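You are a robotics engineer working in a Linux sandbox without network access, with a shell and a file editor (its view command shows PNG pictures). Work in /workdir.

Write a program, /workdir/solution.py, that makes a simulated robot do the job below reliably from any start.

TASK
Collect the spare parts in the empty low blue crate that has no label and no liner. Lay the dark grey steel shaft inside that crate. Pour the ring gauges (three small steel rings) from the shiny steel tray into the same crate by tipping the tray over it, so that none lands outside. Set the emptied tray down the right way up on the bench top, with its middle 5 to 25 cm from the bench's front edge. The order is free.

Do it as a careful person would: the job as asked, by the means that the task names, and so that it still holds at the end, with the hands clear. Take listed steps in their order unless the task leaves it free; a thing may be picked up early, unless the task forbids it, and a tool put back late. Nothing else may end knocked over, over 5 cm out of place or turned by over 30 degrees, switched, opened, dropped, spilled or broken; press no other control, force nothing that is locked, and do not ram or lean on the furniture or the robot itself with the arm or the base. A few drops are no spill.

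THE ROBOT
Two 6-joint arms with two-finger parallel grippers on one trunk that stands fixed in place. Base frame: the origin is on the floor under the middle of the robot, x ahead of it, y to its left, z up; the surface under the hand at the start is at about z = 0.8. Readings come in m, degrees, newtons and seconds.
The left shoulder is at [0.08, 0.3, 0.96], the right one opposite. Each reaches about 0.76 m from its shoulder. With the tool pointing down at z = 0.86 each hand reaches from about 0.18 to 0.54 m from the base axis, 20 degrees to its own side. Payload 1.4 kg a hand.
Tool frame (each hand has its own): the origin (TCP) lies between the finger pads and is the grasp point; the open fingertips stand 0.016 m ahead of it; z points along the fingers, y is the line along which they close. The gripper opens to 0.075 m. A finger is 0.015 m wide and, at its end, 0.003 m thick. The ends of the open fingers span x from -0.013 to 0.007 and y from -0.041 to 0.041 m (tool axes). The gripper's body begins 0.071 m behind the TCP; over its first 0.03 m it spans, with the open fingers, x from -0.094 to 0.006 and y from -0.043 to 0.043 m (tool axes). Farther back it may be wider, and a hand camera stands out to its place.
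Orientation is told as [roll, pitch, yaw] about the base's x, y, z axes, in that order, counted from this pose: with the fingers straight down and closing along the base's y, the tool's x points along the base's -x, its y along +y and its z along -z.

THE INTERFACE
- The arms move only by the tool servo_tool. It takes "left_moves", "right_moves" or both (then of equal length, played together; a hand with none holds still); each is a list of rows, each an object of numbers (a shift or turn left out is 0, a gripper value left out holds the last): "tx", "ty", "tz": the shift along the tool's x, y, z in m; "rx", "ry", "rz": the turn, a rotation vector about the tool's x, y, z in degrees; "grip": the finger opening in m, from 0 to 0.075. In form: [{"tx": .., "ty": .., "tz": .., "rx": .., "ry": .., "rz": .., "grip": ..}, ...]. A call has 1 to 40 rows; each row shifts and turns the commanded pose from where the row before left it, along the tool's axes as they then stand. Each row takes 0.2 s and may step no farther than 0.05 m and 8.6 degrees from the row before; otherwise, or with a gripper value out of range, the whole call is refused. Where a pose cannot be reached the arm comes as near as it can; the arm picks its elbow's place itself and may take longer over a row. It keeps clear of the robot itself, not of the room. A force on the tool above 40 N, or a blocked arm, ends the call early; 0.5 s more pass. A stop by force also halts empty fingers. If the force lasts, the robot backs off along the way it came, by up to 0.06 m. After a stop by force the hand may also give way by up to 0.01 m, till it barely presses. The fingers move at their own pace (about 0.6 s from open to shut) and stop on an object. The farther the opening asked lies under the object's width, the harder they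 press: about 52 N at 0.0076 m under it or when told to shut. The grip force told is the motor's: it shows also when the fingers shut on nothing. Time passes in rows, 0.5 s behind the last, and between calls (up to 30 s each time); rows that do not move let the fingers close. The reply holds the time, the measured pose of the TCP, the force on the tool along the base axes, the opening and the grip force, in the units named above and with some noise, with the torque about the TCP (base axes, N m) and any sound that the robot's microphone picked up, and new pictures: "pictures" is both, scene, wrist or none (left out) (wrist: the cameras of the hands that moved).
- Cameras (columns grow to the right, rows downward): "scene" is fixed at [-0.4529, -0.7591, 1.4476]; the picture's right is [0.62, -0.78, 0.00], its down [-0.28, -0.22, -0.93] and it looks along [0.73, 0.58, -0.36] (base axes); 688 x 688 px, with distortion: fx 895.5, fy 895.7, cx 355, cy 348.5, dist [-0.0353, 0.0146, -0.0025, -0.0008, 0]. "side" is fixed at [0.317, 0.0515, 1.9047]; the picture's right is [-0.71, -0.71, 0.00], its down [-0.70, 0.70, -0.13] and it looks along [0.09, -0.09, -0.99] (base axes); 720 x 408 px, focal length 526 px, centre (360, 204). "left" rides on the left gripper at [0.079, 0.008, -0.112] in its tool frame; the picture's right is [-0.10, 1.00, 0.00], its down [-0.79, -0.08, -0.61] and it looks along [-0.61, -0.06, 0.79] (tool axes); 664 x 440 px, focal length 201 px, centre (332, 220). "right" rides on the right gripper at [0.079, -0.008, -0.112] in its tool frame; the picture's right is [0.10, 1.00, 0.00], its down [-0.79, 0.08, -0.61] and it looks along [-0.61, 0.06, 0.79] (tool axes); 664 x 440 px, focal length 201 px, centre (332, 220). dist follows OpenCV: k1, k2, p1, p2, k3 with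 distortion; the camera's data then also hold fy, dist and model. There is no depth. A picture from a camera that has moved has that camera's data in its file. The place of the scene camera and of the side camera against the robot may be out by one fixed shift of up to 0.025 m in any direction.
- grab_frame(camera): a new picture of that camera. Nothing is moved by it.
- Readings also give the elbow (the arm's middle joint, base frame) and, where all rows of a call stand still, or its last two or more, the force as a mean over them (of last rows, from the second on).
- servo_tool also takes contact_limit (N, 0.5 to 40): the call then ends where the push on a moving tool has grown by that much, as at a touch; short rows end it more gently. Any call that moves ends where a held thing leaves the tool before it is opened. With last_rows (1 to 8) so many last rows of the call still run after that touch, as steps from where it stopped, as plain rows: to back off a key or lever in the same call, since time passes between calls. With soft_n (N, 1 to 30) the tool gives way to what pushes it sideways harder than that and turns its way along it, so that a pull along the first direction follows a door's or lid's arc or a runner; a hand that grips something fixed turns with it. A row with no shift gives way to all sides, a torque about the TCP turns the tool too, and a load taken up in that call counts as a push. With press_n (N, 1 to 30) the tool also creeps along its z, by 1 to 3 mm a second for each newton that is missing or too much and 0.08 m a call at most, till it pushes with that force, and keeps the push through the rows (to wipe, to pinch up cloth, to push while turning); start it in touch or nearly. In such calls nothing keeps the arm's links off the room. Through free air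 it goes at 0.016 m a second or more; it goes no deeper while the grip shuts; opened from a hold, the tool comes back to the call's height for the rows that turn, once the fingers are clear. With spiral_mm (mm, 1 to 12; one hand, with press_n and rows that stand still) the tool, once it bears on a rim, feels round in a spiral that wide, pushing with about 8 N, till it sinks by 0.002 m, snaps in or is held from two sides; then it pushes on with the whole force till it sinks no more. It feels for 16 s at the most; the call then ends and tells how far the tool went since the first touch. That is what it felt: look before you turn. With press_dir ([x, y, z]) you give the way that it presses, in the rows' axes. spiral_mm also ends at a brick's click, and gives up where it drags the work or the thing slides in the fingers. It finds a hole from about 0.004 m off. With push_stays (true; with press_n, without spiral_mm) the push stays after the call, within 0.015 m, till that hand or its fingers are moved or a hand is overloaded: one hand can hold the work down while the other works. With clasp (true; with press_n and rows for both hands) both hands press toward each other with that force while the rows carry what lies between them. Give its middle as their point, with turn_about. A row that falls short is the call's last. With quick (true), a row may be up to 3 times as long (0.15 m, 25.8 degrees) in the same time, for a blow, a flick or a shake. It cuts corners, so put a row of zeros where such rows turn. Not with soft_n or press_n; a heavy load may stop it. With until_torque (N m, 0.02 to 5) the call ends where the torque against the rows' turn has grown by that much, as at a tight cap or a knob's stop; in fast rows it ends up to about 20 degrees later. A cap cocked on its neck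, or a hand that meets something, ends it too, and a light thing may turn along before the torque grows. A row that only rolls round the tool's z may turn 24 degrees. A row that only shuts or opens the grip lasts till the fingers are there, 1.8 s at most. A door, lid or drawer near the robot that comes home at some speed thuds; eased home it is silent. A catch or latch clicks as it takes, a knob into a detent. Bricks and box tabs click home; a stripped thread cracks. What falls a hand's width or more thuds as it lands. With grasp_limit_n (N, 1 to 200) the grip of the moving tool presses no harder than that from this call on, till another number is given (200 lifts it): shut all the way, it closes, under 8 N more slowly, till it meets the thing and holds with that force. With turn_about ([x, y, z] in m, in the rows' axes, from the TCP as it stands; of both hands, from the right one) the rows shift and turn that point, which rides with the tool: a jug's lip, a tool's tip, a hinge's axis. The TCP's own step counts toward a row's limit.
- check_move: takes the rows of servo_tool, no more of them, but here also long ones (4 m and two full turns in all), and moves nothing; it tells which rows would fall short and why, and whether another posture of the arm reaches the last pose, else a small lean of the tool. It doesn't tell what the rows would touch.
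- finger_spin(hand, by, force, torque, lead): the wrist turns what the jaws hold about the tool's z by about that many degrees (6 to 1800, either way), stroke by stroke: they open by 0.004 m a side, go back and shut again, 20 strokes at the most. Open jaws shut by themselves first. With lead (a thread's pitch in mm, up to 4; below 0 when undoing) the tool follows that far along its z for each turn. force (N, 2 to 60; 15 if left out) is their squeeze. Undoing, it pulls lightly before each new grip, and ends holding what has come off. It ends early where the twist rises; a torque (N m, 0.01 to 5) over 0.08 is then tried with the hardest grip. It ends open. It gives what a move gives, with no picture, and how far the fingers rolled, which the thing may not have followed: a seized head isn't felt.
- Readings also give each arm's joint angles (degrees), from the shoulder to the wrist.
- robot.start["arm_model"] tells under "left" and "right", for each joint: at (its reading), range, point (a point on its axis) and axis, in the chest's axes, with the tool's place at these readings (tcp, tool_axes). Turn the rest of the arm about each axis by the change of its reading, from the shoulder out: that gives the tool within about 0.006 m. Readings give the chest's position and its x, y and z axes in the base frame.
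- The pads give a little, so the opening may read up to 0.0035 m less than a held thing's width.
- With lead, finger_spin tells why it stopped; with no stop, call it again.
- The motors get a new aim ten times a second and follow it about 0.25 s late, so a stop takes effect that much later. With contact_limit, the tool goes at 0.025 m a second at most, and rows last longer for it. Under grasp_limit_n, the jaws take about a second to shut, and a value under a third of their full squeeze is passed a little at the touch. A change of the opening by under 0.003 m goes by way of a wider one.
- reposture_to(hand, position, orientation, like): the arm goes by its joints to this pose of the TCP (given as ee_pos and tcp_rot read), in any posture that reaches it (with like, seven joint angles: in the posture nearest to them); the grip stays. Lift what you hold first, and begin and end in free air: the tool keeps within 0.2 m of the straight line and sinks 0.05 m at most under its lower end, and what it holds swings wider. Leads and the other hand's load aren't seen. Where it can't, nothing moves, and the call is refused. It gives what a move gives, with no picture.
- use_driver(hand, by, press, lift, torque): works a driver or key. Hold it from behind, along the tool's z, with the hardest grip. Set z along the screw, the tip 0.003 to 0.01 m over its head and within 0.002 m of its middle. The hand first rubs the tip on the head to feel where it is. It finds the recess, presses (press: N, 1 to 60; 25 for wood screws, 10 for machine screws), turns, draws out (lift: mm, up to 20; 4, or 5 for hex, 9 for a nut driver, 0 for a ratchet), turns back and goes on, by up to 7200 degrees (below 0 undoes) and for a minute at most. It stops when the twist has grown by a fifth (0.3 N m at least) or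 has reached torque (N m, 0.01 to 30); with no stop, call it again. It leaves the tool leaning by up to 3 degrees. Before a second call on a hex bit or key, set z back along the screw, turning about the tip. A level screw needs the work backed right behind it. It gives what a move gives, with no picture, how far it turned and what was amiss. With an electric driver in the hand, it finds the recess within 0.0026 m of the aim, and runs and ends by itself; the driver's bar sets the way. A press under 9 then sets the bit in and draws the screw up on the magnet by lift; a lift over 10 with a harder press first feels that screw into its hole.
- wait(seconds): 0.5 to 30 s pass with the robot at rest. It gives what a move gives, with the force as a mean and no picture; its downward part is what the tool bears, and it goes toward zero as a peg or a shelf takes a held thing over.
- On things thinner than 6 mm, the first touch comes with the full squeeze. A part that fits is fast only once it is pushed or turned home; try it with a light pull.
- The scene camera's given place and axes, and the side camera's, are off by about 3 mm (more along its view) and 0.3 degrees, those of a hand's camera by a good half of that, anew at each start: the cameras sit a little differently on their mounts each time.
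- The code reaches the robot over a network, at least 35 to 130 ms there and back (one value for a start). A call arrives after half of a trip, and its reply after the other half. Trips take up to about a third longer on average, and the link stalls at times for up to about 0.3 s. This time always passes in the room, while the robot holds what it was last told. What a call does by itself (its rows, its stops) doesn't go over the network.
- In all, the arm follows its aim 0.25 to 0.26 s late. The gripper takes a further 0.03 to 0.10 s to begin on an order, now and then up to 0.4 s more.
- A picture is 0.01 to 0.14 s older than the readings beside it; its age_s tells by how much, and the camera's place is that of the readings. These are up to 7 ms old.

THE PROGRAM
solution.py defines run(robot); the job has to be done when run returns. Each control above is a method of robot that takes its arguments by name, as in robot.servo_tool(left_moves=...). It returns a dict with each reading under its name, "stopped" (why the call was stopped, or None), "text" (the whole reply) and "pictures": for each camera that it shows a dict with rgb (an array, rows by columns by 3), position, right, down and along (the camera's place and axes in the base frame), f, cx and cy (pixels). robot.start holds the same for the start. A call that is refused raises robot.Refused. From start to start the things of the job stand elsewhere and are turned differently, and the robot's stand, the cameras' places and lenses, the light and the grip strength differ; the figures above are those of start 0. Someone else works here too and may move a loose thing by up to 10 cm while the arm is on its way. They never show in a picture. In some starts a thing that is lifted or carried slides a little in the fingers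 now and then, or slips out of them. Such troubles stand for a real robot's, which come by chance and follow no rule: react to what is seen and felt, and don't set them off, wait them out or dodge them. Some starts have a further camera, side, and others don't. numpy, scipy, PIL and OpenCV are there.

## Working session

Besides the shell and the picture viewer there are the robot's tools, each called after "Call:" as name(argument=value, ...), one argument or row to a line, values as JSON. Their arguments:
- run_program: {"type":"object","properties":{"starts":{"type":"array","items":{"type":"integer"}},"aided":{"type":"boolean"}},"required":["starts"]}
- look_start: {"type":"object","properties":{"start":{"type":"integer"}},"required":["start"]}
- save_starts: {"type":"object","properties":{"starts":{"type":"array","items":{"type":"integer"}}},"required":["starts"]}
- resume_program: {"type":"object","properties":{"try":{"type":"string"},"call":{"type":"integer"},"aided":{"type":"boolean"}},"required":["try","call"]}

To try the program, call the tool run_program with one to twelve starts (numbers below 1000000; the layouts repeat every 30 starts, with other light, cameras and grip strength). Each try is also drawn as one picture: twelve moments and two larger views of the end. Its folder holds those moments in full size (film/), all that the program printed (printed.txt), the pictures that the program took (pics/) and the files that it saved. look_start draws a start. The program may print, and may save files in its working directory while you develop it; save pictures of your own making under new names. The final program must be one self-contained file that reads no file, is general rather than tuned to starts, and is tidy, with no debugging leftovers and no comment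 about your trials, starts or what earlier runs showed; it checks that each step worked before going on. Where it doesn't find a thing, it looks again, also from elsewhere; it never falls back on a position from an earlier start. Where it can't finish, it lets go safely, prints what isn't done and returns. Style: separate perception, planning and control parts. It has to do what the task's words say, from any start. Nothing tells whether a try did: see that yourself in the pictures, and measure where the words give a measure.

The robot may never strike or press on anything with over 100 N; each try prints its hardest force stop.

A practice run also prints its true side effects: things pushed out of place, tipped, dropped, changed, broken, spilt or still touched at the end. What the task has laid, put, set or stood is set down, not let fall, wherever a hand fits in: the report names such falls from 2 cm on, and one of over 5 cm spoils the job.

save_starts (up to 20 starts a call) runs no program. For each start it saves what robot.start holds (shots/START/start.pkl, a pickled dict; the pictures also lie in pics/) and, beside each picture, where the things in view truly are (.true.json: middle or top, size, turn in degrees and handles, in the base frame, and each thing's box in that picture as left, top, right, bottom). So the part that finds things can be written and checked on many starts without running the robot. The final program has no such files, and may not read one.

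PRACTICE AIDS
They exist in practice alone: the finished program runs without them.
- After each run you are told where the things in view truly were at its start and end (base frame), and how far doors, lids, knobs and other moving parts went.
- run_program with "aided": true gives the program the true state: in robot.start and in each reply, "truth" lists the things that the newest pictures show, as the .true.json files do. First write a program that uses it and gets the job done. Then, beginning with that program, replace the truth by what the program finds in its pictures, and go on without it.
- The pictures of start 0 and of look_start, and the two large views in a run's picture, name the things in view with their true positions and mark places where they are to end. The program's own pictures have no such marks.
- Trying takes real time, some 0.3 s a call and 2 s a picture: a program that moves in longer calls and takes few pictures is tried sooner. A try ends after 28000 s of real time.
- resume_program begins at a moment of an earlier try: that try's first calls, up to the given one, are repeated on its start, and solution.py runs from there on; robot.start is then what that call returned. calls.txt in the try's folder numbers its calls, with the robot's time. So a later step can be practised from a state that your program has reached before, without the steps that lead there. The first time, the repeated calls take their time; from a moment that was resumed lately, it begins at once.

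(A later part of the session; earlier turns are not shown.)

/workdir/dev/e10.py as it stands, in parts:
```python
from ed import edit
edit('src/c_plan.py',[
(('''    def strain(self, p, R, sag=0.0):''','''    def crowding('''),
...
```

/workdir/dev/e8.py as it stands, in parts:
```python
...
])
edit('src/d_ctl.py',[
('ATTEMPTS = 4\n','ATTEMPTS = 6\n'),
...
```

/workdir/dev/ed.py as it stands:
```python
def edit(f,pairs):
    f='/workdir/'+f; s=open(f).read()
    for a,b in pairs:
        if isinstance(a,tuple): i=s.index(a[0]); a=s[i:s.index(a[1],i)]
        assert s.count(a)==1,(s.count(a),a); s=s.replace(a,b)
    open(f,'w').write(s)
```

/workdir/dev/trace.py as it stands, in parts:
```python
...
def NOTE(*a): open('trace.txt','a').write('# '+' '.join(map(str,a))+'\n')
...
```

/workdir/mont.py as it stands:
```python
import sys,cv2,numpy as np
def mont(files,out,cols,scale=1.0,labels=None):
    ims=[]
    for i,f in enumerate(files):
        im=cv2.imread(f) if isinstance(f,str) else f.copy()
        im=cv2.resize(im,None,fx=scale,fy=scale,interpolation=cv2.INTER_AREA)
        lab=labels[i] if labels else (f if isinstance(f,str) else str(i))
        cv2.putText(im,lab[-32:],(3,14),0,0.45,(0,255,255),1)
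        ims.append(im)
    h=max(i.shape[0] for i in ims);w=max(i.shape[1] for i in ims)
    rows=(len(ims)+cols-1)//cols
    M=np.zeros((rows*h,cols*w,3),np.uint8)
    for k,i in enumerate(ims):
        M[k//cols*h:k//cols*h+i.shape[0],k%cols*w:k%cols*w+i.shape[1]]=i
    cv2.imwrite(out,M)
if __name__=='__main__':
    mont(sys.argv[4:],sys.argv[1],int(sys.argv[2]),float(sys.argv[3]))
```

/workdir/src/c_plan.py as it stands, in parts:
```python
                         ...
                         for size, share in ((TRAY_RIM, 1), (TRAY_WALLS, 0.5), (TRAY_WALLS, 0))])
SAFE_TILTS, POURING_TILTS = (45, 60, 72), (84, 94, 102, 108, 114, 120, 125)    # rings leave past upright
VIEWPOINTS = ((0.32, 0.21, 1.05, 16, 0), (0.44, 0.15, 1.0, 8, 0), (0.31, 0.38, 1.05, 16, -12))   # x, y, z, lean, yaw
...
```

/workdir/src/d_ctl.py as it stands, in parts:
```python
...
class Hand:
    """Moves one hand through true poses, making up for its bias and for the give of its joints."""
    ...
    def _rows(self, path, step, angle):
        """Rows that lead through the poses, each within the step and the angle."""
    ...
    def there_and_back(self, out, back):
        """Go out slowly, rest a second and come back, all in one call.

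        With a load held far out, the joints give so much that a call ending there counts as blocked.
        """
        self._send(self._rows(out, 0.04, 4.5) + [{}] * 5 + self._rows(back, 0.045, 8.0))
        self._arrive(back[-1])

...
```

```bash
cd /workdir; cat src/b_see.py | sed -n 300,570p; cat build.sh; cat dev/trace.py; cat dev/sum.py
```

```text
def refind_crate(view, crate):
    """The crate, where it was or elsewhere, in a view whose bias is known; or None."""
    fit = best_fit([fit_thing([view], crate_edges, crate, LOOSE, NARROW_SEARCH), next(crate_fits([view]))])
    return fit.pose.facing_like(crate) if fit.share > 0.6 else None


def find_tray(view, edge, expected=None):
    """The tray, the right way up on the bench, by its bright rim round bare steel; or None.

    It is taken to stand level, or as expected, unless its rim fits much better with the far side propped up.
    """
    middle = 0.25 * SIDES[view.side]
    plan = Plan((0.1, middle - 0.6), (0.85, middle + 0.6), 0.006)
    z = BENCH_Z + TRAY_HEIGHT
    free = plan.draw(view, "free", z)
    bright = (plan.draw(view, "white", z) - 0.45) * free
    steel = (1 - 2 * np.maximum(plan.draw(view, "green", z), plan.draw(view, "blue", z))) * free

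    def score_at(yaw):
        inside, rim, around = (plan.stencil(TRAY_RIM + grow, yaw, 0.2) for grow in (-0.022, 0.002, 0.04))
        return (2 * mean_under(bright, rim - inside) + 0.5 * mean_under(steel, inside)
                - mean_under(np.maximum(bright, 0), around - rim) - 0.3 * mean_under(steel, around - rim)
                - (edge.depth(plan.xy) < 0))

    known = [] if expected is None else [expected]
    slides = [Pose.flat(slide, 0, 0, 0) for slide in np.linspace(-0.1, 0.1, 15)]
    slants = [turn(np.cross(edge.inward, Z), angle) for angle in (4, 10)]
    for guess in best_guesses(plan, score_at, range(-90, 90, 4), 3):
        best = best_fit(fit_thing([view], tray_edges, start @ slide, LOOSE, NARROW_SEARCH)
                        for start in (guess, *known) for slide in slides)
        if best.share < 0.9 and not known:
            starts = [Pose(best.pose.p, slant @ best.pose.R) @ slide for slant in slants for slide in slides[5:10]]
            propped = best_fit(fit_thing([view], tray_edges, start, PROPPED, NARROW_SEARCH) for start in starts)
            best = propped if propped.share > best.share + 0.1 else best
        if best.share > 0.8 and edge.depth(best.pose.p) > 0.02:
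            if view.spread is not FRESH_BIAS:
                view.correct(best.biases[0])
            return best.pose
    return None


@dataclass
class BenchEdge:
    """The bench's front edge: a level unit vector into the bench, and the edge's place along it."""
    inward: np.ndarray
    offset: float

    def depth(self, points):
        return np.asarray(points)[..., :2] @ self.inward[:2] - self.offset


def find_bench_edge(views):
    """The straight line at which the green mat begins, or None."""
    offsets, along = np.arange(0.15, 0.55, 0.004), np.arange(-0.8, 0.55, 0.01)
    best = (0.1, None)
    for angle in np.arange(-20, 20.1, 1.0):
        points = offsets[:, None, None] * heading(angle) + along[:, None] * heading(angle + 90) + BENCH_Z * Z
        rise = 0
        for view in views:
            green, free = view.sample("green", points), view.sample("free", points)
            rise = rise + ((green[4:] - green[:-4]) * free[4:] * free[:-4]).mean(1)
        rise = np.convolve(rise, np.ones(3) / 3, "same")
        if rise.max() > best[0]:
            best = (rise.max(), BenchEdge(heading(angle), offsets[np.argmax(rise) + 2]))
    return best[1]


class Clutter:
    """Where on the bench there is something other than bare mat, the crate and the tray.

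    What props the tray up cannot be seen; it is taken to be low and to lie under the tray's highest quarter.
    """

    def __init__(self, views, edge, crate, tray):
        self.plan = Plan((0.1, -0.95), (1.0, 0.95), 0.005)
        bare, seen = np.zeros((2, *self.plan.xy.shape[:2]), bool)
        for view in views:
            hidden = view.maps["free"] < 0.5
            for pose, size, height in ((crate, CRATE_RIM, CRATE_HEIGHT), (tray, TRAY_RIM, TRAY_HEIGHT)):
                if pose is not None:
                    around = outline(size + 0.012, 0, 0.02)[0]
                    hidden |= view.covered_by(pose.to_world(np.vstack([around, around + height * Z])))
            view.maps["open"] = (~hidden).astype(np.float32)
            seen |= self.plan.draw(view, "open", BENCH_Z) > 0.5
            green, pale = self.plan.draw(view, "green", BENCH_Z) > 0.5, self.plan.draw(view, "pale", BENCH_Z)
            if green.any():
                bare |= green & (pale < np.median(pale[green]) + 0.13)
        taken = seen & ~bare & (edge.depth(self.plan.xy) > 0.015)
        under_raised_side = tray is not None and (-tray.to_local(self.plan.points(BENCH_Z))[..., 2]
                                                  > 1.5 * (tray.p[2] - BENCH_Z) + 0.001)
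        self.gaps = {}
        for bulky, marked, cells in ((False, taken | (under_raised_side & ~seen), 3), (True, taken, 8)):
            kept = cv2.morphologyEx(marked.astype(np.uint8), cv2.MORPH_OPEN, np.ones((cells, cells), np.uint8))
            self.gaps[bulky] = cv2.distanceTransform(1 - kept, cv2.DIST_L2, 5) * self.plan.step

    def distance(self, points, bulky=True):
        """The level distance to the nearest bulky thing, or else to the nearest thing of any size."""
        index = np.round((points[..., :2] - self.plan.xy[0, 0]) / self.plan.step).astype(int)
        index = np.clip(index, 0, np.array(self.plan.xy.shape[:2]) - 1)
        return self.gaps[bulky][index[..., 0], index[..., 1]]


def find_shaft(view, z, allowed, expected=None):
    """A lone grey bar of the shaft's size, level at height z, on mat or crate; or None.

    allowed tells for points on the bench whether the shaft is sought there.
    """
    middle = 0.175 * SIDES[view.side]
    plan = Plan((0.15, middle - 0.525), (0.8, middle + 0.525), 0.003)
    grey, free = plan.draw(view, "grey", z), plan.draw(view, "free", z) * allowed(plan.xy)
    grey = cv2.blur(grey, (2, 2))

    def score_at(yaw):
        across = heading(yaw + 90)[1::-1] * 0.014 / plan.step
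        flanks = [cv2.warpAffine(np.maximum(grey, 1 - free), np.c_[np.eye(2), sign * across], grey.shape[::-1])
                  for sign in (1, -1)]
        ridge = np.maximum(grey * free - np.maximum(*flanks), 0)
        return mean_under(ridge, plan.stencil((0.14, 0.004), yaw, 0.072))

    for guess in best_guesses(plan, score_at, range(-90, 90, 4), 3):
        shaft = trace_shaft(view, Pose(np.r_[guess.p[:2], z], guess.R), allowed, expected)
        if shaft is not None:
            return shaft
    return None


def trace_shaft(view, line, allowed, expected):
    """Follow a grey bar along a guessed line and place the shaft's middle on it; or None."""
    along, across = np.arange(-0.3, 0.3, 0.002), np.arange(-0.024, 0.0241, 0.001)
    grid = box_corners(along, across, (0,)).reshape(len(along), len(across), 3)
    for width in (8, 5, 3):
        points = line.to_world(grid)
        grey, free = view.sample("grey", points), view.sample("free", points) * allowed(points)
        core = cv2.blur(grey * free, (7, 3))
        flank = cv2.blur(np.maximum(grey, 1 - free), (3, 3))
        middle = np.arange(len(across) // 2 - width, len(across) // 2 + width + 1)
        ridge = core[:, middle] - np.maximum(flank[:, middle - 14], flank[:, middle + 14])
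        bar = ridge.max(1) > 0.3
        if bar.sum() < 30:
            return None
        weight = np.maximum(ridge[bar] - 0.7 * ridge[bar].max(1, keepdims=True), 0)
        offset, keep = weight @ across[middle] / weight.sum(1), np.ones(bar.sum())
        for _ in range(5):
            slope, shift = np.polyfit(along[bar], offset, 1, w=keep)
            keep = 1 / (1 + ((offset - slope * along[bar] - shift) / 0.002) ** 2)
        line = line @ Pose.flat(0, shift, 0, np.degrees(slope))
    core = cv2.blur(np.maximum(grey, 1 - free), (7, 1))[:, len(across) // 2]
    bare = (core < 0.6) & (core - grey[:, [10, -11]].mean(1) < 0.12)
    count = int(SHAFT_LENGTH / 0.002)
    score = np.convolve(bar * 1.0 - bare, np.ones(count), "same")
    if score.max() < 0.35 * count:
        return None
    likely = along[score > score.max() - 2]
    wanted = likely.mean() if expected is None or np.ptp(likely) < 0.02 else line.to_local(expected.p)[0]
    return line @ Pose.flat(np.clip(wanted, likely.min(), likely.max()), 0, 0, 0)


def rings_in_crate(views, crate, shaft):
    """The number of grey discs on the crate's blue floor."""
    plan = Plan(-CRATE_INNER / 2, CRATE_INNER / 2, 0.002)
    points = crate.to_world(plan.points(CRATE_FLOOR + 0.008))
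    clear = True if shaft is None else outside_by(shaft.to_local(points), (SHAFT_LENGTH + 0.02, 0.018)) > 0
    greys = [ramp(view.sample("pale", points), 0.75, 0.95) * view.sample("free", points) for view in views]
    ticks = np.arange(-8, 9) * plan.step
    disc = (np.hypot(*np.meshgrid(ticks, ticks)) < RING_RADIUS - 0.001).astype(np.float32)
    for count in range(RING_COUNT):
        score, place = plan.peak(np.max([mean_under(grey * clear, disc) for grey in greys], 0))
        if score < 0.26:
            return count
        clear = clear & (np.linalg.norm(plan.xy - place, axis=-1) > RING_RADIUS + 0.005)
    return RING_COUNT


def ring_in_tray(view, tray):
    """True if the tray's smooth floor shows a spot that is darker than its surroundings every way."""
    fit = fit_thing([view], tray_edges, tray, LOOSE, NARROW_SEARCH)
    if fit.share < 0.8:
        return False
    plan, bias = Plan(-TRAY_RIM / 2, TRAY_RIM / 2, 0.002), fit.biases[0]
    floor, eye = plan.points(TRAY_FLOOR), fit.pose.to_local(view.camera(bias).p)
    pixels = view.project(fit.pose.to_world(floor), bias)
    sight = floor + (eye - floor) * (TRAY_HEIGHT - TRAY_FLOOR) / (eye[2] - TRAY_FLOOR)
    seen = ((view.at_pixels("free", pixels) > 0.99) & (outside_by(sight, TRAY_WALLS) < -0.004)
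            & (outside_by(floor, TRAY_WALLS) < -RING_RADIUS))
    shade = view.at_pixels("shade", pixels)
    dark = np.min([cv2.morphologyEx(shade, cv2.MORPH_BLACKHAT, line.astype(np.uint8))
                   for line in (np.ones((1, 9)), np.ones((9, 1)), np.eye(7), np.eye(7)[::-1])], 0)
    return cv2.blur(dark * seen, (5, 5)).max() > 0.075


def turn_in_hand(view, held):
    """How far the tray has turned about the fingers' closing axis from its pose held in the tool.

    At the right angle, the edges of the wall opposite the fingers run straight along the model's.
    """
    along, up = np.arange(-0.12, 0.14, 0.004), np.arange(-0.008, 0.06, 0.001)
    wall = box_corners(along, (-np.sign(held.inverse().p[1]) * TRAY_WALLS[1] / 2,), up).reshape(len(along), -1, 3)

    def alignment(angle):
        points = (view.tool() @ Pose(np.zeros(3), turn(Y, angle)) @ held).to_world(wall)
        free = view.sample("free", points) > 0.99
        slope = np.tanh(8 * np.diff(view.sample("shade", points))) * free[:, 1:] * free[:, :-1]
        return (slope.sum(0) ** 2).sum() / max((slope ** 2).sum(), 1) / np.sqrt(free.mean() + 0.1)

    return max(np.arange(-30.0, 31), key=alignment)


def first(findings):
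    return next((finding for finding in findings if finding is not None), None)


def side_of(pose):
    return "left" if pose.p[1] > 0 else "right"


class Scene:
    """What one look round has shown of the bench; further views fill in what is still missing."""

    def __init__(self):
        self.views = []
        self.crate = self.edge = self.clutter = self.tray = self.shaft = None
        self.rings, self.tray_loaded = 0, False        # how many rings show in the crate, and if any in the tray

    def add(self, left, right):
        """Take in a view of each hand; False if the two do not show the crate and the bench's edge."""
        crate = find_crate([left, right])
        edge = crate and (self.edge or find_bench_edge([left, right]))
        if edge is None:
            return False
        self.crate, self.edge = crate, edge
        self.views += [left, right]
        self.tray = self.tray or first(find_tray(view, edge) for view in (right, left))
        self.clutter = Clutter(self.views, edge, crate, self.tray)
        self.shaft = self.shaft or first(self.shaft_in(view) for view in (left, right))
        self.rings = rings_in_crate(self.views, crate, self.shaft)
        if self.tray and not self.tray_loaded:
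            self.tray_loaded = ring_in_tray(left if side_of(self.tray) == "left" else right, self.tray)
        return True

    def shaft_in(self, view, expected=None):
        grounds = ((CRATE_FLOOR, self.in_crate), (0.0, self.on_mat))
        return first(find_shaft(view, BENCH_Z + ground + SHAFT_RADIUS, allowed, expected)
                     for ground, allowed in grounds)

    def _from_crate(self, points):
        return (points[..., :2] - self.crate.p[:2]) @ self.crate.R[:2, :2]

    def in_crate(self, points, slack=0.0):
        return outside_by(self._from_crate(points), CRATE_INNER) < slack

    def on_mat(self, points):
        return ((self.edge.depth(points) > 0.004) & (outside_by(self._from_crate(points), CRATE_RIM) > -0.015)
                & (self.clutter.distance(points) > 0))

    def crate_gap(self, points, hollow):
        local = self.crate.to_local(points)
        gap = np.maximum(outside_by(local, CRATE_RIM), local[..., 2] - CRATE_HEIGHT)
        return np.maximum(gap, -outside_by(local, CRATE_INNER)) if hollow else gap

    def clutter_gap(self, points):
        return np.maximum(self.clutter.distance(points), points[..., 2] - CLUTTER_Z)


cd /workdir; if [ "$1" = final ]; then cat src/[a-e]_*.py > solution.py; else cat src/[a-e]_*.py dev/trace.py $1 > solution.py; fi; python3 -m py_compile solution.py


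import pickle, functools
LOG=[]
np.set_printoptions(precision=3,suppress=True,linewidth=170)
def TRACE(h):
    L=h.reply;n=h.side;p=tool_pose(L,n)
    extra=[l for l in L['text'].split('\n') if not l.startswith(('left_','right_','chest','time_s','left joints','right joints')) and 'picture' not in l[:12]]
    open('trace.txt','a').write(f"t={L['time_s']:.1f} {n[0]} p={h.pose.p.round(3)} z={h.pose.R[:,2].round(2)} lag={((p.p-h.aim.p)*1e3).round().astype(int)} F={L[n+'_ft_force']} op={L[n+'_opening']} q={[round(a) for i,a in enumerate(L[n+'_joint angles']) if i!=2]} {L['stopped'] or ''} {' | '.join(extra)[:200]}\n")
    if L.get('pictures'): LOG.append((n,h.bias.copy(),L,STACK[-1],dict(STATE))); pickle.dump(LOG,open('log.pkl','wb'))
def NOTE(*a): open('trace.txt','a').write('# '+' '.join(map(str,a))+'\n')
STACK=['']; STATE={}
def SHOW(o):
    if isinstance(o,Pose): return f"{o.p.round(3)}/{o.yaw:.1f}"
    if isinstance(o,tuple): return '('+','.join(map(SHOW,o))+')'
    return str(o)
_send0=Hand._send
class _Spy:
    def __init__(s,robot,hand): s.r,s.h=robot,hand; s.start=robot.start; s.Refused=robot.Refused
    def wait(s,**k):
        s.h.reply=s.r.wait(**k); TRACE(s.h); return s.h.reply
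    def reposture_to(s,**k):
        NOTE('reposture'); s.h.reply=s.r.reposture_to(**k); TRACE(s.h); return s.h.reply
    def servo_tool(s,**k):
        s.h.reply=s.r.servo_tool(**k); TRACE(s.h); return s.h.reply
_init0=Hand.__init__
def _init(self,robot,side): _init0(self,robot,side); self.robot=_Spy(robot,self)
Hand.__init__=_init
def _wrap(owner,name,after=None,push=False):
    f=owner[name] if isinstance(owner,dict) else getattr(owner,name)
    @functools.wraps(f)
    def g(*a,**k):
        if push: NOTE('>>',name); STACK.append(name)
        try: r=f(*a,**k)
        except Setback as e:
            if push: NOTE('SETBACK in',name,e)
            raise
        finally:
            if push: STACK.pop()
        if after: after(r,*a,*k.values())
        return r
    owner.__setitem__(name,g) if isinstance(owner,dict) else setattr(owner,name,g)
for _n in ('survey','take_shaft','lay_shaft','tip_tray','set_tray_down'): _wrap(Job,_n,push=True)
_wrap(Job,'take_tray',lambda r,*a:STATE.update(held=(r.p,r.R)),push=True)
_wrap(Hand,'recover',push=True)
_wrap(Scene,'add',lambda r,s,*a:(NOTE('scene crate',SHOW(s.crate),'tray',SHOW(s.tray),'shaft',SHOW(s.shaft),'rings',s.rings,s.tray_loaded,'bias',[v.bias[:3].round(1) for v in s.views[-2:]]),s.crate and STATE.update(crate=(s.crate.p,s.crate.R))))
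_wrap(Scene,'shaft_in',lambda r,*a:len(a)>2 and NOTE('shaft',SHOW(r)))
_wrap(globals(),'find_tray',lambda r,*a:len(a)>2 and NOTE('tray',SHOW(r)))
_wrap(globals(),'refind_crate',lambda r,*a:NOTE('crate',SHOW(r)))
_wrap(globals(),'correct_by_crate',lambda r,v,c:NOTE('crate confirmed' if v.spread is FRESH_BIAS else 'crate NOT confirmed',v.bias[:3].round(1),(v.bias[3:]*1e3).round()))
for _n in ('shaft_grasp','shaft_place','tray_grasp'): _wrap(Planner,_n,lambda r,*a,_n=_n:NOTE(_n,SHOW(r)))
_wrap(Planner,'tray_place',lambda r,s,h:NOTE('tray_place',SHOW(r),r and SHOW(r@h)))
_wrap(globals(),'turn_in_hand',lambda r,*a:NOTE('turn_in_hand',r))
_wrap(Hand,'_arrive',lambda r,h,p:np.linalg.norm(h.pose.p-p.p)>.015 and NOTE('miss','loaded' if h.trail else 'empty',round(1e3*np.linalg.norm(h.pose.p-p.p))))
import sys,glob,re,numpy as np
for d in sorted(glob.glob('/workdir/runs/'+sys.argv[1]+'*')):
    try: T=open(d+'/trace.txt').read().split('\n')
    except OSError: T=[]
    F=[(np.linalg.norm(np.array(m.group(1).split(','),float)),l[:9]) for l in T if (m:=re.search(r'F=\[(.*?)\]',l))]
    print(d[14:],'maxF',max(F) if F else '', '| surveys',sum(l.startswith('# scene') for l in T),'| turns',[l[15:] for l in T if l.startswith('# turn_in')],'| heard',[l.split('heard:')[1].strip()[:20] for l in T if 'heard:' in l])
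    for l in T:
        if 'SETBACK' in l or 'NOT conf' in l: print('    ',l[:170])
```

```bash
cd /workdir; ls runs | tail -20; ls runs/028_start202 runs/028_start202/film; grep -n -A22 ">> tip_tray" runs/028_start202/trace.txt | cut -c1-220; cat runs/028_start202/calls.txt | sed -n 45,70p | cut -c1-200
```

```text
023_start174
023_start175
023_start176
023_start177
023_start178
023_start179
023_start180
023_start29
024_start170
025_start170
026_start180
027_start180
028_start170
028_start180
028_start200
028_start202
028_start205
028_start212
028_start221
028_start230
runs/028_start202:
calls.txt
film
film.png
log.pkl
pics
printed.txt
solution.py
trace.txt

runs/028_start202/film:
00_0s.png
01_16s.png
02_30s.png
03_41s.png
04_54s.png
05_72s.png
06_77s.png
07_89s.png
08_103s.png
09_115s.png
10_131s.png
11_143s.png
62:# >> tip_tray
63-t=80.8 r p=[ 0.473 -0.432  0.957] z=[ 0.24  0.   -0.97] lag=[ -4  -3 -18] F=[7.2, -1.2, -3.3] op=0.0028 q=[-17, 35, 63, 70, 87, -20]  
64-# turn_in_hand 0.0
65-t=83.0 r p=[ 0.482 -0.382  0.97 ] z=[ 0.29  0.02 -0.96] lag=[ -6  -4 -22] F=[2.6, -0.8, -4.0] op=0.0028 q=[-10, 31, 67, 67, 87, -17]  
66-t=84.1 r p=[ 0.497 -0.331  0.98 ] z=[ 0.35  0.02 -0.93] lag=[ -6  -6 -23] F=[2.4, -2.1, -3.0] op=0.0028 q=[-3, 29, 68, 64, 88, -14]  
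67-t=85.3 r p=[ 0.505 -0.279  0.985] z=[ 0.4   0.04 -0.92] lag=[ -9  -7 -24] F=[-0.8, 0.9, -6.9] op=0.0028 q=[4, 28, 69, 60, 90, -11]  
68-t=86.5 r p=[ 0.516 -0.227  0.995] z=[ 0.46  0.09 -0.88] lag=[-13  -7 -23] F=[-5.4, -1.5, -9.0] op=0.0028 q=[10, 28, 68, 58, 91, -8]  
69-t=87.6 r p=[ 0.532 -0.177  1.001] z=[ 0.51  0.13 -0.85] lag=[-14 -10 -22] F=[-11.6, -3.7, -10.6] op=0.0029 q=[16, 31, 63, 55, 92, -6]  
70-t=88.8 r p=[ 0.547 -0.125  1.002] z=[ 0.54  0.19 -0.82] lag=[-12 -11 -26] F=[1.9, 1.0, -3.0] op=0.0028 q=[21, 35, 57, 54, 92, -5]  
71-t=89.9 r p=[ 0.554 -0.075  1.008] z=[ 0.57  0.25 -0.78] lag=[-15 -12 -30] F=[-5.5, -3.4, -6.5] op=0.0028 q=[25, 39, 51, 53, 92, -3]  
72-t=91.1 r p=[ 0.575 -0.024  1.007] z=[ 0.6   0.32 -0.73] lag=[ -8 -13 -32] F=[9.0, 5.3, -0.1] op=0.0028 q=[29, 49, 36, 53, 91, -3]  
73-t=91.8 r p=[ 0.574 -0.023  1.006] z=[ 0.6   0.32 -0.73] lag=[ -9 -12 -33] F=[0.9, 0.5, -3.2] op=0.0028 q=[29, 49, 36, 53, 91, -3]  
74-# turn_in_hand 0.0
75-t=92.7 l p=[0.319 0.221 1.05 ] z=[ 0.27  0.   -0.96] lag=[2 0 0] F=[1.7, -1.7, 1.0] op=0.0 q=[17, -3, 90, 77, 94, 16]  
76-# crate [ 0.521 -0.05   0.8  ]/0.0
77-t=95.0 r p=[0.616 0.004 1.009] z=[ 0.72  0.4  -0.56] lag=[ -9 -12 -51] F=[-6.3, -4.1, -6.7] op=0.0028 q=[29, 48, 45, 32, 91, -3]  
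78-t=103.2 r p=[0.621 0.01  1.041] z=[ 0.76  0.43 -0.49] lag=[ -8  -6 -33] F=[-15.2, -9.0, -9.4] op=0.0028 q=[29, 46, 45, 29, 90, -3]  heard: thud, thud, thud
79-# miss loaded 20
80-t=104.8 r p=[ 0.573 -0.021  1.01 ] z=[ 0.61  0.33 -0.72] lag=[ -9  -7 -24] F=[-7.4, -4.1, -7.5] op=0.0028 q=[29, 47, 39, 51, 92, -2]  
81-# >> set_tray_down
82-t=105.5 r p=[ 0.573 -0.021  1.01 ] z=[ 0.61  0.33 -0.72] lag=[ -9  -7 -24] F=[-5.2, -3.9, -5.6] op=0.0028 q=[29, 47, 39, 51, 91, -2]  
83-# turn_in_hand 1.0
84-# tray_place [ 0.437 -0.467  0.822]/105.0 [ 0.506 -0.48   0.8  ]/-75.0
45 80.8 s servo_tool
46 83.0 s servo_tool
47 84.1 s servo_tool
48 85.3 s servo_tool
49 86.5 s servo_tool
50 87.6 s servo_tool
51 88.8 s servo_tool
52 89.9 s servo_tool
53 91.1 s servo_tool
54 91.8 s servo_tool
55 92.7 s servo_tool
56 95.0 s servo_tool
57 103.2 s servo_tool
58 104.8 s servo_tool
59 105.5 s servo_tool
60 107.9 s servo_tool
61 109.0 s servo_tool
62 110.3 s servo_tool
63 111.5 s servo_tool
64 112.6 s servo_tool
65 113.8 s servo_tool
66 114.9 s servo_tool
67 116.1 s servo_tool
68 116.8 s servo_tool
69 118.1 s servo_tool
70 119.4 s servo_tool
```

```bash
cd /workdir; cat dev/s44.py; cat dev/pv.py | head -60; cd dev; PYTHONPATH=.:$PYTHONPATH timeout 500 python3 s44.py '028*' 2>&1 | tail -40
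```

```text
from pv import *
from multiprocessing import Pool
cv2.setNumThreads(1)
class FH(Hand):
    def __init__(s,side,bias): s.side,s.bias,s.give=side,bias,np.zeros(6)
def one(run):
    L=pickle.load(open(run+'/log.pkl','rb'))
    sc=Scene(); V=[View(x[2],x[0],np.zeros(6),NEW_BIAS) for x in L[:2]]; sc.add(*V)
    P=Planner('right',V[1].bias,sc)
    tray,g=P.tray_grasp(sc.tray); held=g.inverse()@tray
    j,reach=P.joints(g.p,g.R)
    out=f"{run[14:]} tray {sc.tray.p[:2].round(3)} bias {V[1].bias[1]:.1f} lean {np.degrees(np.arcsin((tray.R.T@g.R)[0,2])):.0f} q{j.round()} reach {reach:.3f}"
    try:
        rising,pouring=P.tipping_path(held)
        h=FH('right',V[1].bias); h.aim=h._aim_for(rising[1])
        pp=[p.shifted(LEVEL_SINK*Z) for p in (rising[2],*pouring)]
        n=len(h._rows(pp,0.04,4.5))+5+len(h._rows([*pp[-3::-2],rising[1]],0.045,8.0))
        lips=[(p@held).to_world([-TRAY_RIM[0]/2,0,TRAY_HEIGHT]) for p in pouring]
        out+=f" rows {n} lipz {[round(float(l[2])-.8,3) for l in lips[2::2]]} strain {max(P.strain(p.p,p.R,TRAY_SAG) for p in pouring):.3f}"
    except Setback as e: out+=' !! '+str(e)
    return out
if __name__=='__main__':
    runs=[d for a in sys.argv[1:] for d in sorted(glob.glob('/workdir/runs/'+a)) if os.path.exists(d+'/log.pkl')]
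    for o in Pool(os.cpu_count()).imap(one,runs): print(o,flush=True)
import sys,pickle,glob,time,json
sys.path.insert(0,'/workdir')
from mont import mont
import os
for f in sorted(glob.glob('/workdir/src/[a-e]_*.py')): exec(compile(open(f).read(),f,'exec'))
np.set_printoptions(precision=3,suppress=True,linewidth=170)
def tr(r,name):
    T=r['truth']; T=T['things'] if isinstance(T,dict) else T
    t=[t for t in T if name in t['name'] and 'centre' in t]
    return t[0] if t else None
def tpose(t): return Pose.flat(*t['centre'][:2],BENCH_Z,t['yaw'])
def overlay(view,items,s=1.0,mask=True):
    im=np.ascontiguousarray(view.rgb[...,::-1]).copy()
    if mask: im[view.maps['free']<.5]=im[view.maps['free']<.5]//2+np.uint8([60,0,60])
    im=cv2.resize(im,None,fx=s,fy=s,interpolation=cv2.INTER_CUBIC)
    for it in items:
        if callable(it[0]):
            model,pose=it; P=np.vstack([pose.to_world(e.points) for e in model(pose.to_local(view.camera().p))]); col=(0,0,255)
        else: P,col=it
        for u in (view.project(P)+.5)*s-.5:
            if abs(u).max()<5000: cv2.circle(im,tuple((u*8).astype(int)),8,col,-1,cv2.LINE_AA,3)
    return im
def TRACE(h): pass
def NOTE(*a): print("   #",*a)
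028_start170 tray [ 0.512 -0.368] bias 5.3 lean -6 q[-15.  56.  58.  66.  90. -15.] reach 0.039 rows 35 lipz [0.105, 0.165, 0.275] strain 0.000
028_start180 tray [ 0.467 -0.268] bias 0.6 lean -8 q[-4. 47. 76. 64. 90. -5.] reach 0.074 rows 35 lipz [0.105, 0.115, 0.225] strain 0.000
028_start200 tray [ 0.518 -0.366] bias 4.3 lean -4 q[-15.  56.  58.  66.  90. -14.] reach 0.038 rows 35 lipz [0.105, 0.175, 0.285] strain 0.000
028_start202 tray [ 0.519 -0.367] bias -1.3 lean -2 q[-15.  62.  48.  74.  91. -19.] reach 0.023 rows 35 lipz [0.105, 0.155, 0.255] strain 0.000
028_start205 tray [ 0.513 -0.267] bias -0.6 lean -6 q[-3. 59. 53. 74. 92. -2.] reach 0.030 rows 35 lipz [0.105, 0.115, 0.215] strain 0.000
028_start212 tray [ 0.517 -0.314] bias 0.5 lean -6 q[-9. 61. 50. 75. 91. -8.] reach 0.026 rows 35 lipz [0.105, 0.115, 0.225] strain 0.000
028_start221 tray [ 0.516 -0.314] bias 1.7 lean -6 q[-10.  58.  55.  72.  89.  -9.] reach 0.032 rows 35 lipz [0.105, 0.115, 0.235] strain 0.000
028_start230 tray [ 0.516 -0.371] bias 4.0 lean -4 q[-16.  56.  57.  66.  89. -15.] reach 0.037 rows 35 lipz [0.105, 0.175, 0.275] strain 0.000
```

View /workdir/runs/028_start202/film.png

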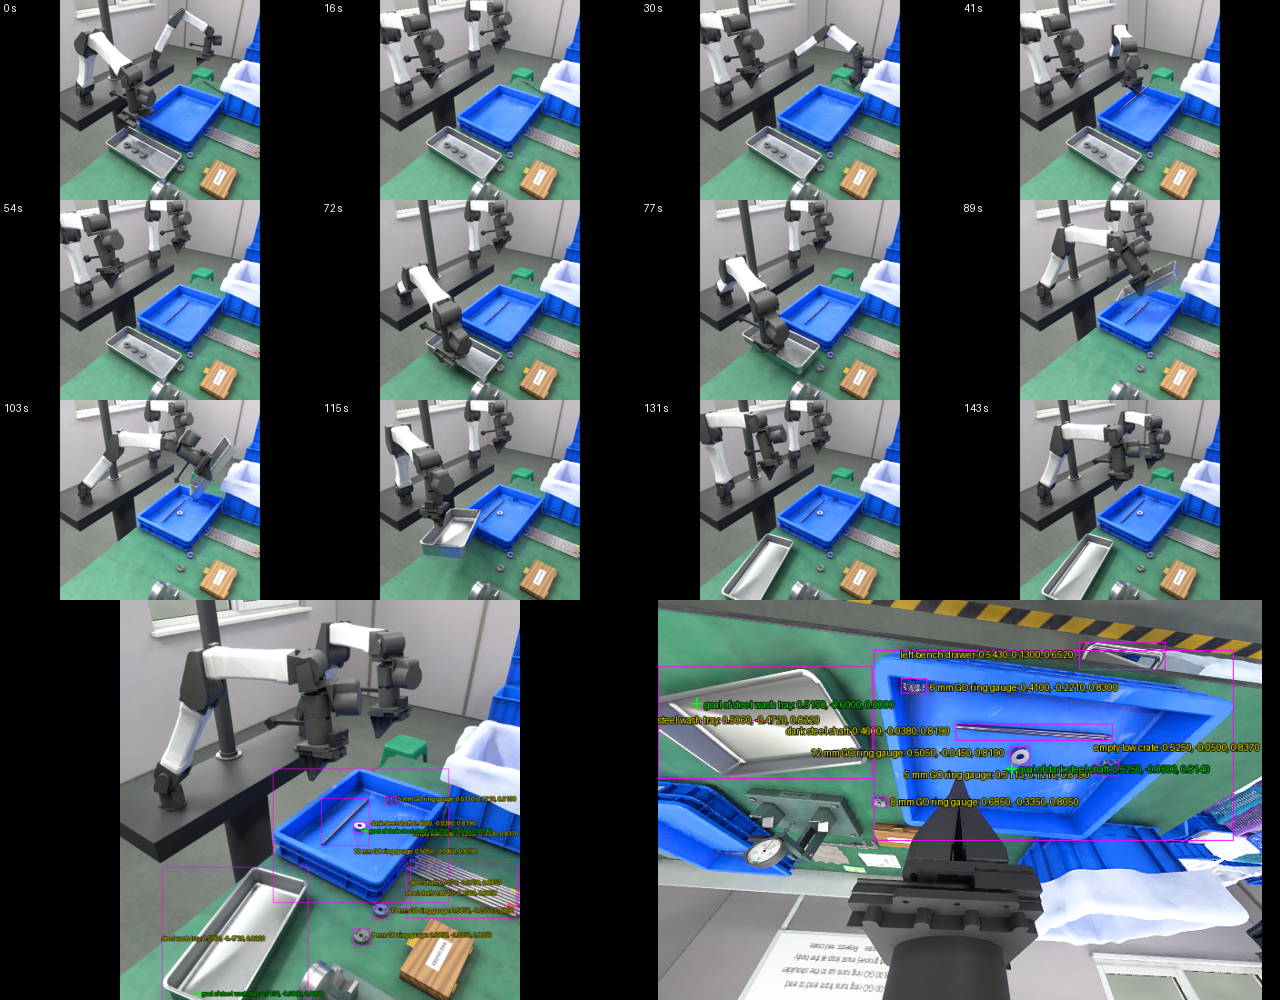

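```bash
cd /workdir; cat > dev/t_stage.py <<'EOF'


_tab0=Hand.there_and_back
def _staged(self,out,back):
    for k in range(2,len(out)+1):
        NOTE('stage',((SAFE_TILTS[-1],)+POURING_TILTS)[k-1],'tool z',out[k-1].p[2].round(3))
        _tab0(self,out[:k],[*out[:k-1][::-2],back[-1]])
Hand.there_and_back=_staged
EOF
sh build.sh dev/t_stage.py
```

```text
(no output)
```

Call:
run_program(
  starts=[202,200,205],
)

```text
start 202: the program ran to its end; ended at 175 s after 88 calls; force stops 0; side effects: none; picture: runs/029_start202/film.png
truly, at the start (base frame, m): dark steel shaft middle [0.547, 0.352, 0.805], turned -26.0 degrees; empty low crate top [0.525, -0.05, 0.814], turned 0.0 degrees; steel wash tray middle [0.52, -0.37, 0.822], turned 0.0 degrees; empty low crate middle [0.525, -0.05, 0.837], turned 0.0 degrees; 12 mm GO ring gauge middle [0.428, -0.37, 0.809], turned -90.0 degrees; 6 mm GO ring gauge middle [0.52, -0.37, 0.809], turned -90.0 degrees; 5 mm GO ring gauge middle [0.474, -0.37, 0.809], turned -90.0 degrees; front of the inspection bench top [0.515, -0.6, 0.8], turned -90.0 degrees; 8 mm GO ring gauge middle [0.685, -0.335, 0.805], turned -103.0 degrees; 10 mm GO ring gauge middle [0.685, -0.255, 0.805], turned -78.0 degrees; dial plunger middle [0.725, -0.53, 0.874], slid to -0.0 (shut 0.0, open 0.008); dial arm middle [0.738, -0.534, 0.925], turned to -0.0 degrees (shut 0.0, open 100.0); lid of the gauge case middle [0.829, -0.3, 0.824], turned to -0.0 degrees (shut 0.0, open 105.0); wooden gauge case middle [0.83, -0.3, 0.81], turned -90.0 degrees
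truly, at the end (base frame, m): dark steel shaft middle [0.453, -0.04, 0.819], turned -81.0 degrees; empty low crate top [0.525, -0.05, 0.814], turned 0.0 degrees; steel wash tray middle [0.507, -0.478, 0.822], turned -76.0 degrees; empty low crate middle [0.525, -0.05, 0.837], turned 0.0 degrees; 12 mm GO ring gauge middle [0.501, 0.027, 0.819], turned -47.0 degrees; 6 mm GO ring gauge middle [0.545, 0.047, 0.819], turned 144.0 degrees; 5 mm GO ring gauge middle [0.417, 0.014, 0.819], turned -111.0 degrees; front of the inspection bench top [0.515, -0.6, 0.8], turned -90.0 degrees; 10 mm GO ring gauge middle [0.685, -0.255, 0.805], turned -78.0 degrees
truly, parts that move: dial plunger slides from 0 (shut) to 8 (open) mm: -0 at the start, -0 to -0 on the way, -0 at the end; dial arm turns from 0 (shut) to 100 (open) degrees: -0 at the start, -0 to -0 on the way, -0 at the end; lid of the gauge case turns from 0 (shut) to 105 (open) degrees: -0 at the start, -0 to -0 on the way, -0 at the end; left bench drawer slides from 0 (shut) to 340 (open) mm: 0 at the start, 0 to 0 on the way, 0 at the end; dial needle turns from 0 (shut) to 576 (open) degrees: -0.1 at the start, -0.1 to -0.1 on the way, -0.1 at the end; sliding jaw of the caliper slides from 0 (shut) to 130 (open) mm: 20 at the start, 20 to 20 on the way, 20 at the end
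The job is done.

start 200: the program ran to its end; ended at 184 s after 95 calls; force stops 0; side effects: none; picture: runs/029_start200/film.png
truly, at the start (base frame, m): dark steel shaft middle [0.464, 0.248, 0.805], turned -18.0 degrees; empty low crate top [0.525, -0.05, 0.814], turned 0.0 degrees; steel wash tray middle [0.52, -0.37, 0.822], turned 0.0 degrees; empty low crate middle [0.525, -0.05, 0.837], turned 0.0 degrees; 12 mm GO ring gauge middle [0.428, -0.37, 0.809], turned -90.0 degrees; 6 mm GO ring gauge middle [0.52, -0.37, 0.809], turned -90.0 degrees; 5 mm GO ring gauge middle [0.474, -0.37, 0.809], turned -90.0 degrees; front of the inspection bench top [0.515, -0.6, 0.8], turned -90.0 degrees; 8 mm GO ring gauge middle [0.685, -0.335, 0.805], turned -103.0 degrees; 10 mm GO ring gauge middle [0.685, -0.255, 0.805], turned -78.0 degrees; left bench drawer middle [0.543, 0.13, 0.652], slid to 0.0 (shut 0.0, open 0.34); steel shaft middle [0.736, 0.25, 0.819], turned -90.0 degrees; steel shaft middle [0.746, 0.248, 0.819], turned -90.0 degrees; steel shaft middle [0.756, 0.251, 0.819], turned -90.0 degrees; steel shaft middle [0.766, 0.251, 0.819], turned -90.0 degrees; steel shaft middle [0.776, 0.251, 0.819], turned -90.0 degrees
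truly, at the end (base frame, m): dark steel shaft middle [0.483, -0.034, 0.819], turned 86.0 degrees; empty low crate top [0.525, -0.05, 0.814], turned 0.0 degrees; steel wash tray middle [0.512, -0.477, 0.822], turned -76.0 degrees; empty low crate middle [0.525, -0.05, 0.837], turned 0.0 degrees; 12 mm GO ring gauge middle [0.519, 0.02, 0.819], turned -43.0 degrees; 6 mm GO ring gauge middle [0.544, -0.027, 0.819], turned 56.0 degrees; 5 mm GO ring gauge middle [0.562, 0.121, 0.829], turned 67.0 degrees; front of the inspection bench top [0.515, -0.6, 0.8], turned -90.0 degrees; 10 mm GO ring gauge middle [0.685, -0.255, 0.805], turned -78.0 degrees; 8 mm GO ring gauge middle [0.685, -0.335, 0.805], turned -103.0 degrees
truly, parts that move: left bench drawer slides from 0 (shut) to 340 (open) mm: 0 at the start, 0 to 0 on the way, 0 at the end; dial needle turns from 0 (shut) to 576 (open) degrees: -0.1 at the start, -0.1 to -0.1 on the way, -0.1 at the end; dial plunger slides from 0 (shut) to 8 (open) mm: -0 at the start, -0 to -0 on the way, -0 at the end; dial arm turns from 0 (shut) to 100 (open) degrees: -0 at the start, -0 to -0 on the way, -0 at the end; lid of the gauge case turns from 0 (shut) to 105 (open) degrees: -0 at the start, -0 to -0 on the way, -0 at the end; sliding jaw of the caliper slides from 0 (shut) to 130 (open) mm: 20 at the start, 20 to 20 on the way, 20 at the end
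The job is done.

start 205: the program ran to its end; ended at 174 s after 84 calls; force stops 0; side effects: none; picture: runs/029_start205/film.png
truly, at the start (base frame, m): dark steel shaft middle [0.535, 0.322, 0.805], turned 6.0 degrees; empty low crate top [0.525, 0.05, 0.814], turned 0.0 degrees; steel wash tray middle [0.52, -0.27, 0.822], turned 0.0 degrees; empty low crate middle [0.525, 0.05, 0.837], turned 0.0 degrees; 12 mm GO ring gauge middle [0.428, -0.27, 0.809], turned -90.0 degrees; 6 mm GO ring gauge middle [0.52, -0.27, 0.809], turned -90.0 degrees; 5 mm GO ring gauge middle [0.474, -0.27, 0.809], turned -90.0 degrees; front of the inspection bench top [0.515, -0.5, 0.8], turned -90.0 degrees; 8 mm GO ring gauge middle [0.685, -0.235, 0.805], turned -103.0 degrees; 10 mm GO ring gauge middle [0.685, -0.155, 0.805], turned -78.0 degrees; dial plunger middle [0.725, -0.43, 0.874], slid to -0.0 (shut 0.0, open 0.008); dial arm middle [0.738, -0.434, 0.925], turned to -0.0 degrees (shut 0.0, open 100.0); lid of the gauge case middle [0.829, -0.2, 0.824], turned to -0.0 degrees (shut 0.0, open 105.0)
truly, at the end (base frame, m): dark steel shaft middle [0.457, 0.06, 0.819], turned -90.0 degrees; empty low crate top [0.525, 0.05, 0.814], turned 0.0 degrees; steel wash tray middle [0.495, -0.392, 0.822], turned -75.0 degrees; empty low crate middle [0.525, 0.05, 0.837], turned 0.0 degrees; 12 mm GO ring gauge middle [0.498, 0.024, 0.819], turned -51.0 degrees; 6 mm GO ring gauge middle [0.522, -0.024, 0.819], turned 78.0 degrees; 5 mm GO ring gauge middle [0.478, 0.053, 0.819], turned -42.0 degrees; front of the inspection bench top [0.515, -0.5, 0.8], turned -90.0 degrees; 8 mm GO ring gauge middle [0.685, -0.235, 0.805], turned -103.0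 degrees; 10 mm GO ring gauge middle [0.685, -0.155, 0.805], turned -78.0 degrees
truly, parts that move: dial plunger slides from 0 (shut) to 8 (open) mm: -0 at the start, -0 to -0 on the way, -0 at the end; dial arm turns from 0 (shut) to 100 (open) degrees: -0 at the start, -0 to -0 on the way, -0 at the end; lid of the gauge case turns from 0 (shut) to 105 (open) degrees: -0 at the start, -0 to -0 on the way, -0 at the end; left bench drawer slides from 0 (shut) to 340 (open) mm: 0 at the start, 0 to 0 on the way, 0 at the end; dial needle turns from 0 (shut) to 576 (open) degrees: -0.1 at the start, -0.1 to -0.1 on the way, -0.1 at the end; sliding jaw of the caliper slides from 0 (shut) to 130 (open) mm: 20 at the start, 20 to 20 on the way, 20 at the end
The job is done.
```

```bash
cd /workdir; for d in runs/029*; do echo $d; grep -A1 "# stage" $d/trace.txt | grep -v '^--' | sed -e 's/lag=.*q=/q=/' | cut -c1-140; done
```

```text
runs/029_start200
# stage 84 tool z 1.061
t=118.5 r p=[0.628 0.009 1.003] z=[ 0.71  0.4  -0.58] q=[28, 48, 49, 23, 88, 1]  
# stage 94 tool z 1.065
t=123.0 r p=[0.621 0.005 1.032] z=[ 0.73  0.4  -0.55] q=[28, 44, 51, 23, 89, 1]  
# stage 102 tool z 1.065
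t=128.0 r p=[0.628 0.007 1.01 ] z=[ 0.72  0.39 -0.58] q=[28, 48, 47, 25, 89, 1]  
# stage 108 tool z 1.064
t=133.6 r p=[0.624 0.006 1.032] z=[ 0.74  0.4  -0.54] q=[28, 45, 50, 23, 89, 1]  
# stage 114 tool z 1.132
t=140.2 r p=[0.633 0.009 1.029] z=[ 0.74  0.4  -0.53] q=[28, 48, 47, 23, 89, 2]  heard: thud, thud
# stage 120 tool z 1.188
t=147.2 r p=[0.622 0.006 1.032] z=[ 0.73  0.4  -0.55] q=[28, 45, 50, 24, 89, 1]  
# stage 125 tool z 1.224
t=154.8 r p=[0.628 0.007 1.013] z=[ 0.73  0.39 -0.57] q=[28, 48, 49, 23, 89, 1]  
runs/029_start202
# stage 84 tool z 1.06
t=109.8 r p=[0.622 0.009 1.004] z=[ 0.73  0.41 -0.55] q=[29, 50, 44, 31, 91, -3]  
# stage 94 tool z 1.065
t=114.2 r p=[0.617 0.005 1.029] z=[ 0.75  0.41 -0.52] q=[29, 46, 45, 31, 91, -3]  
# stage 102 tool z 1.065
t=119.3 r p=[0.625 0.006 1.006] z=[ 0.74  0.4  -0.55] q=[29, 50, 43, 32, 92, -3]  
# stage 108 tool z 1.074
t=124.9 r p=[0.621 0.008 1.05 ] z=[ 0.77  0.43 -0.48] q=[29, 46, 43, 31, 91, -2]  heard: thud, thud
# stage 114 tool z 1.112
t=130.9 r p=[0.624 0.006 1.01 ] z=[ 0.74  0.4  -0.54] q=[29, 50, 43, 32, 91, -3]  heard: thud
# stage 120 tool z 1.168
t=137.9 r p=[0.619 0.005 1.04 ] z=[ 0.76  0.41 -0.5 ] q=[29, 46, 44, 31, 92, -3]  
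# stage 125 tool z 1.204
t=145.5 r p=[0.625 0.007 1.011] z=[ 0.74  0.4  -0.54] q=[29, 50, 42, 32, 91, -3]  
runs/029_start205
# stage 84 tool z 1.061
t=105.2 r p=[0.613 0.005 1.009] z=[ 0.7   0.4  -0.59] q=[29, 50, 41, 36, 90, 2]  
# stage 94 tool z 1.065
t=110.3 r p=[ 0.605 -0.003  1.036] z=[ 0.72  0.39 -0.58] q=[28, 48, 38, 40, 91, 3]  
# stage 102 tool z 1.065
t=116.3 r p=[0.615 0.003 1.01 ] z=[ 0.7   0.38 -0.6 ] q=[29, 52, 36, 40, 91, 3]  
# stage 108 tool z 1.064
t=122.1 r p=[ 0.605 -0.003  1.033] z=[ 0.72  0.39 -0.58] q=[29, 47, 41, 39, 91, 2]  
# stage 114 tool z 1.072
t=129.2 r p=[0.615 0.006 1.022] z=[ 0.72  0.4  -0.57] q=[29, 50, 38, 38, 91, 3]  heard: thud, thud
# stage 120 tool z 1.138
t=136.6 r p=[ 0.606 -0.001  1.035] z=[ 0.72  0.4  -0.57] q=[29, 47, 40, 39, 91, 3]  
# stage 125 tool z 1.173
t=145.2 r p=[0.614 0.001 1.009] z=[ 0.71  0.38 -0.6 ] q=[29, 50, 39, 38, 91, 3]  
```

```bash
cd /workdir; cp solution.py dev/debug_029.py; cp -r src dev/src_028; python3 - <<'EOF'
import sys; sys.path.insert(0,'dev')
from ed import edit
edit('src/c_plan.py',[("SAFE_TILTS, POURING_TILTS = (45, 60, 72), (84, 94, 102, 108, 114, 120, 125)    # rings leave past upright",
"SAFE_TILTS = (45, 60, 72)\nPOURING_TILTS = (84, 92, 100, *range(104, 118, 2), 120, 125)    # small steps where rings slide over the end wall")])
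edit('src/d_ctl.py',[("self._rows(out, 0.04, 4.5) + [{}] * 5 +","self._rows(out, 0.04, 4.5) + [{}] * 4 +"),("Go out slowly, rest a second and come back","Go out slowly, rest a moment and come back")])
EOF
cd dev; sed -i 's/+5+len/+4+len/; s/lips\[2::2\]/lips[4::2]/' s44.py; PYTHONPATH=.:$PYTHONPATH timeout 570 python3 s44.py '028*' '023*' '021*' '020*' 2>&1 | cut -c1-200
```

```text
028_start170 tray [ 0.512 -0.368] bias 5.3 lean -6 q[-15.  56.  58.  66.  90. -15.] reach 0.039 rows 36 lipz [0.105, 0.125, 0.165, 0.225] strain 0.000
028_start180 tray [ 0.467 -0.268] bias 0.6 lean -8 q[-4. 47. 76. 64. 90. -5.] reach 0.074 rows 36 lipz [0.105, 0.105, 0.115, 0.175] strain 0.000
028_start200 tray [ 0.518 -0.366] bias 4.3 lean -4 q[-15.  56.  58.  66.  90. -14.] reach 0.038 rows 36 lipz [0.105, 0.135, 0.175, 0.235] strain 0.000
028_start202 tray [ 0.519 -0.367] bias -1.3 lean -2 q[-15.  62.  48.  74.  91. -19.] reach 0.023 rows 36 lipz [0.105, 0.115, 0.155, 0.215] strain 0.000
028_start205 tray [ 0.513 -0.267] bias -0.6 lean -6 q[-3. 59. 53. 74. 92. -2.] reach 0.030 rows 36 lipz [0.105, 0.105, 0.115, 0.165] strain 0.000
028_start212 tray [ 0.517 -0.314] bias 0.5 lean -6 q[-9. 61. 50. 75. 91. -8.] reach 0.026 rows 38 lipz [0.105, 0.105, 0.115, 0.175] strain 0.000
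028_start221 tray [ 0.516 -0.314] bias 1.7 lean -6 q[-10.  58.  55.  72.  89.  -9.] reach 0.032 rows 37 lipz [0.105, 0.105, 0.115, 0.175] strain 0.000
028_start230 tray [ 0.516 -0.371] bias 4.0 lean -4 q[-16.  56.  57.  66.  89. -15.] reach 0.037 rows 36 lipz [0.105, 0.135, 0.175, 0.235] strain 0.000
023_start170 tray [ 0.513 -0.368] bias 5.4 lean -6 q[-15.  56.  58.  66.  91. -15.] reach 0.039 rows 36 lipz [0.105, 0.125, 0.165, 0.225] strain 0.000
023_start171 tray [ 0.418 -0.368] bias -3.2 lean -10 q[-19.  47.  79.  68.  93. -17.] reach 0.080 rows 36 lipz [0.105, 0.105, 0.125, 0.165] strain 0.000
023_start172 tray [ 0.518 -0.367] bias -0.9 lean -2 q[-15.  60.  50.  72.  92. -19.] reach 0.026 rows 36 lipz [0.105, 0.115, 0.155, 0.215] strain 0.000
023_start173 tray [ 0.475 -0.319] bias -5.1 lean -8 q[-10.  58.  58.  77.  92. -10.] reach 0.038 rows 36 lipz [0.105, 0.105, 0.115, 0.175] strain 0.000
023_start174 tray [ 0.469 -0.32 ] bias -2.6 lean -10 q[-11.  55.  63.  74.  92. -13.] reach 0.047 rows 36 lipz [0.105, 0.105, 0.115, 0.165] strain 0.000
023_start175 tray [ 0.517 -0.265] bias -0.8 lean -6 q[-3. 61. 50. 76. 92. -1.] reach 0.026 rows 37 lipz [0.105, 0.105, 0.115, 0.165] strain 0.000
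023_start176 tray [ 0.421 -0.27 ] bias -2.6 lean -8 q[-4. 41. 89. 61. 93. -4.] reach 0.106 rows 36 lipz [0.105, 0.105, 0.115, 0.175] strain 0.000
023_start177 tray [ 0.469 -0.313] bias 1.3 lean -8 q[-10.  48.  74.  65.  91. -13.] reach 0.069 rows 36 lipz [0.105, 0.105, 0.125, 0.185] strain 0.000
023_start178 tray [ 0.464 -0.32 ] bias -0.1 lean -8 q[-11.  49.  73.  66.  92. -10.] reach 0.067 rows 36 lipz [0.105, 0.105, 0.115, 0.175] strain 0.000
023_start179 tray [ 0.464 -0.373] bias -0.2 lean -12 q[-17.  56.  60.  75.  93. -19.] reach 0.042 rows 36 lipz [0.105, 0.105, 0.105, 0.165] strain 0.000
023_start180 tray [ 0.466 -0.268] bias 0.7 lean -8 q[-4. 47. 76. 64. 90. -5.] reach 0.074 rows 36 lipz [0.105, 0.105, 0.115, 0.175] strain 0.000
023_start29 tray [ 0.467 -0.37 ] bias -0.6 lean -10 q[-16.  55.  62.  73.  94. -19.] reach 0.046 rows 36 lipz [0.105, 0.105, 0.125, 0.175] strain 0.000
021_start121 tray [ 0.465 -0.315] bias 0.5 lean -10 q[-10.  50.  71.  69.  90. -12.] reach 0.062 rows 36 lipz [0.105, 0.105, 0.115, 0.175] strain 0.000
```

```bash
cd /workdir; sh build.sh
```

```text
(no output)
```

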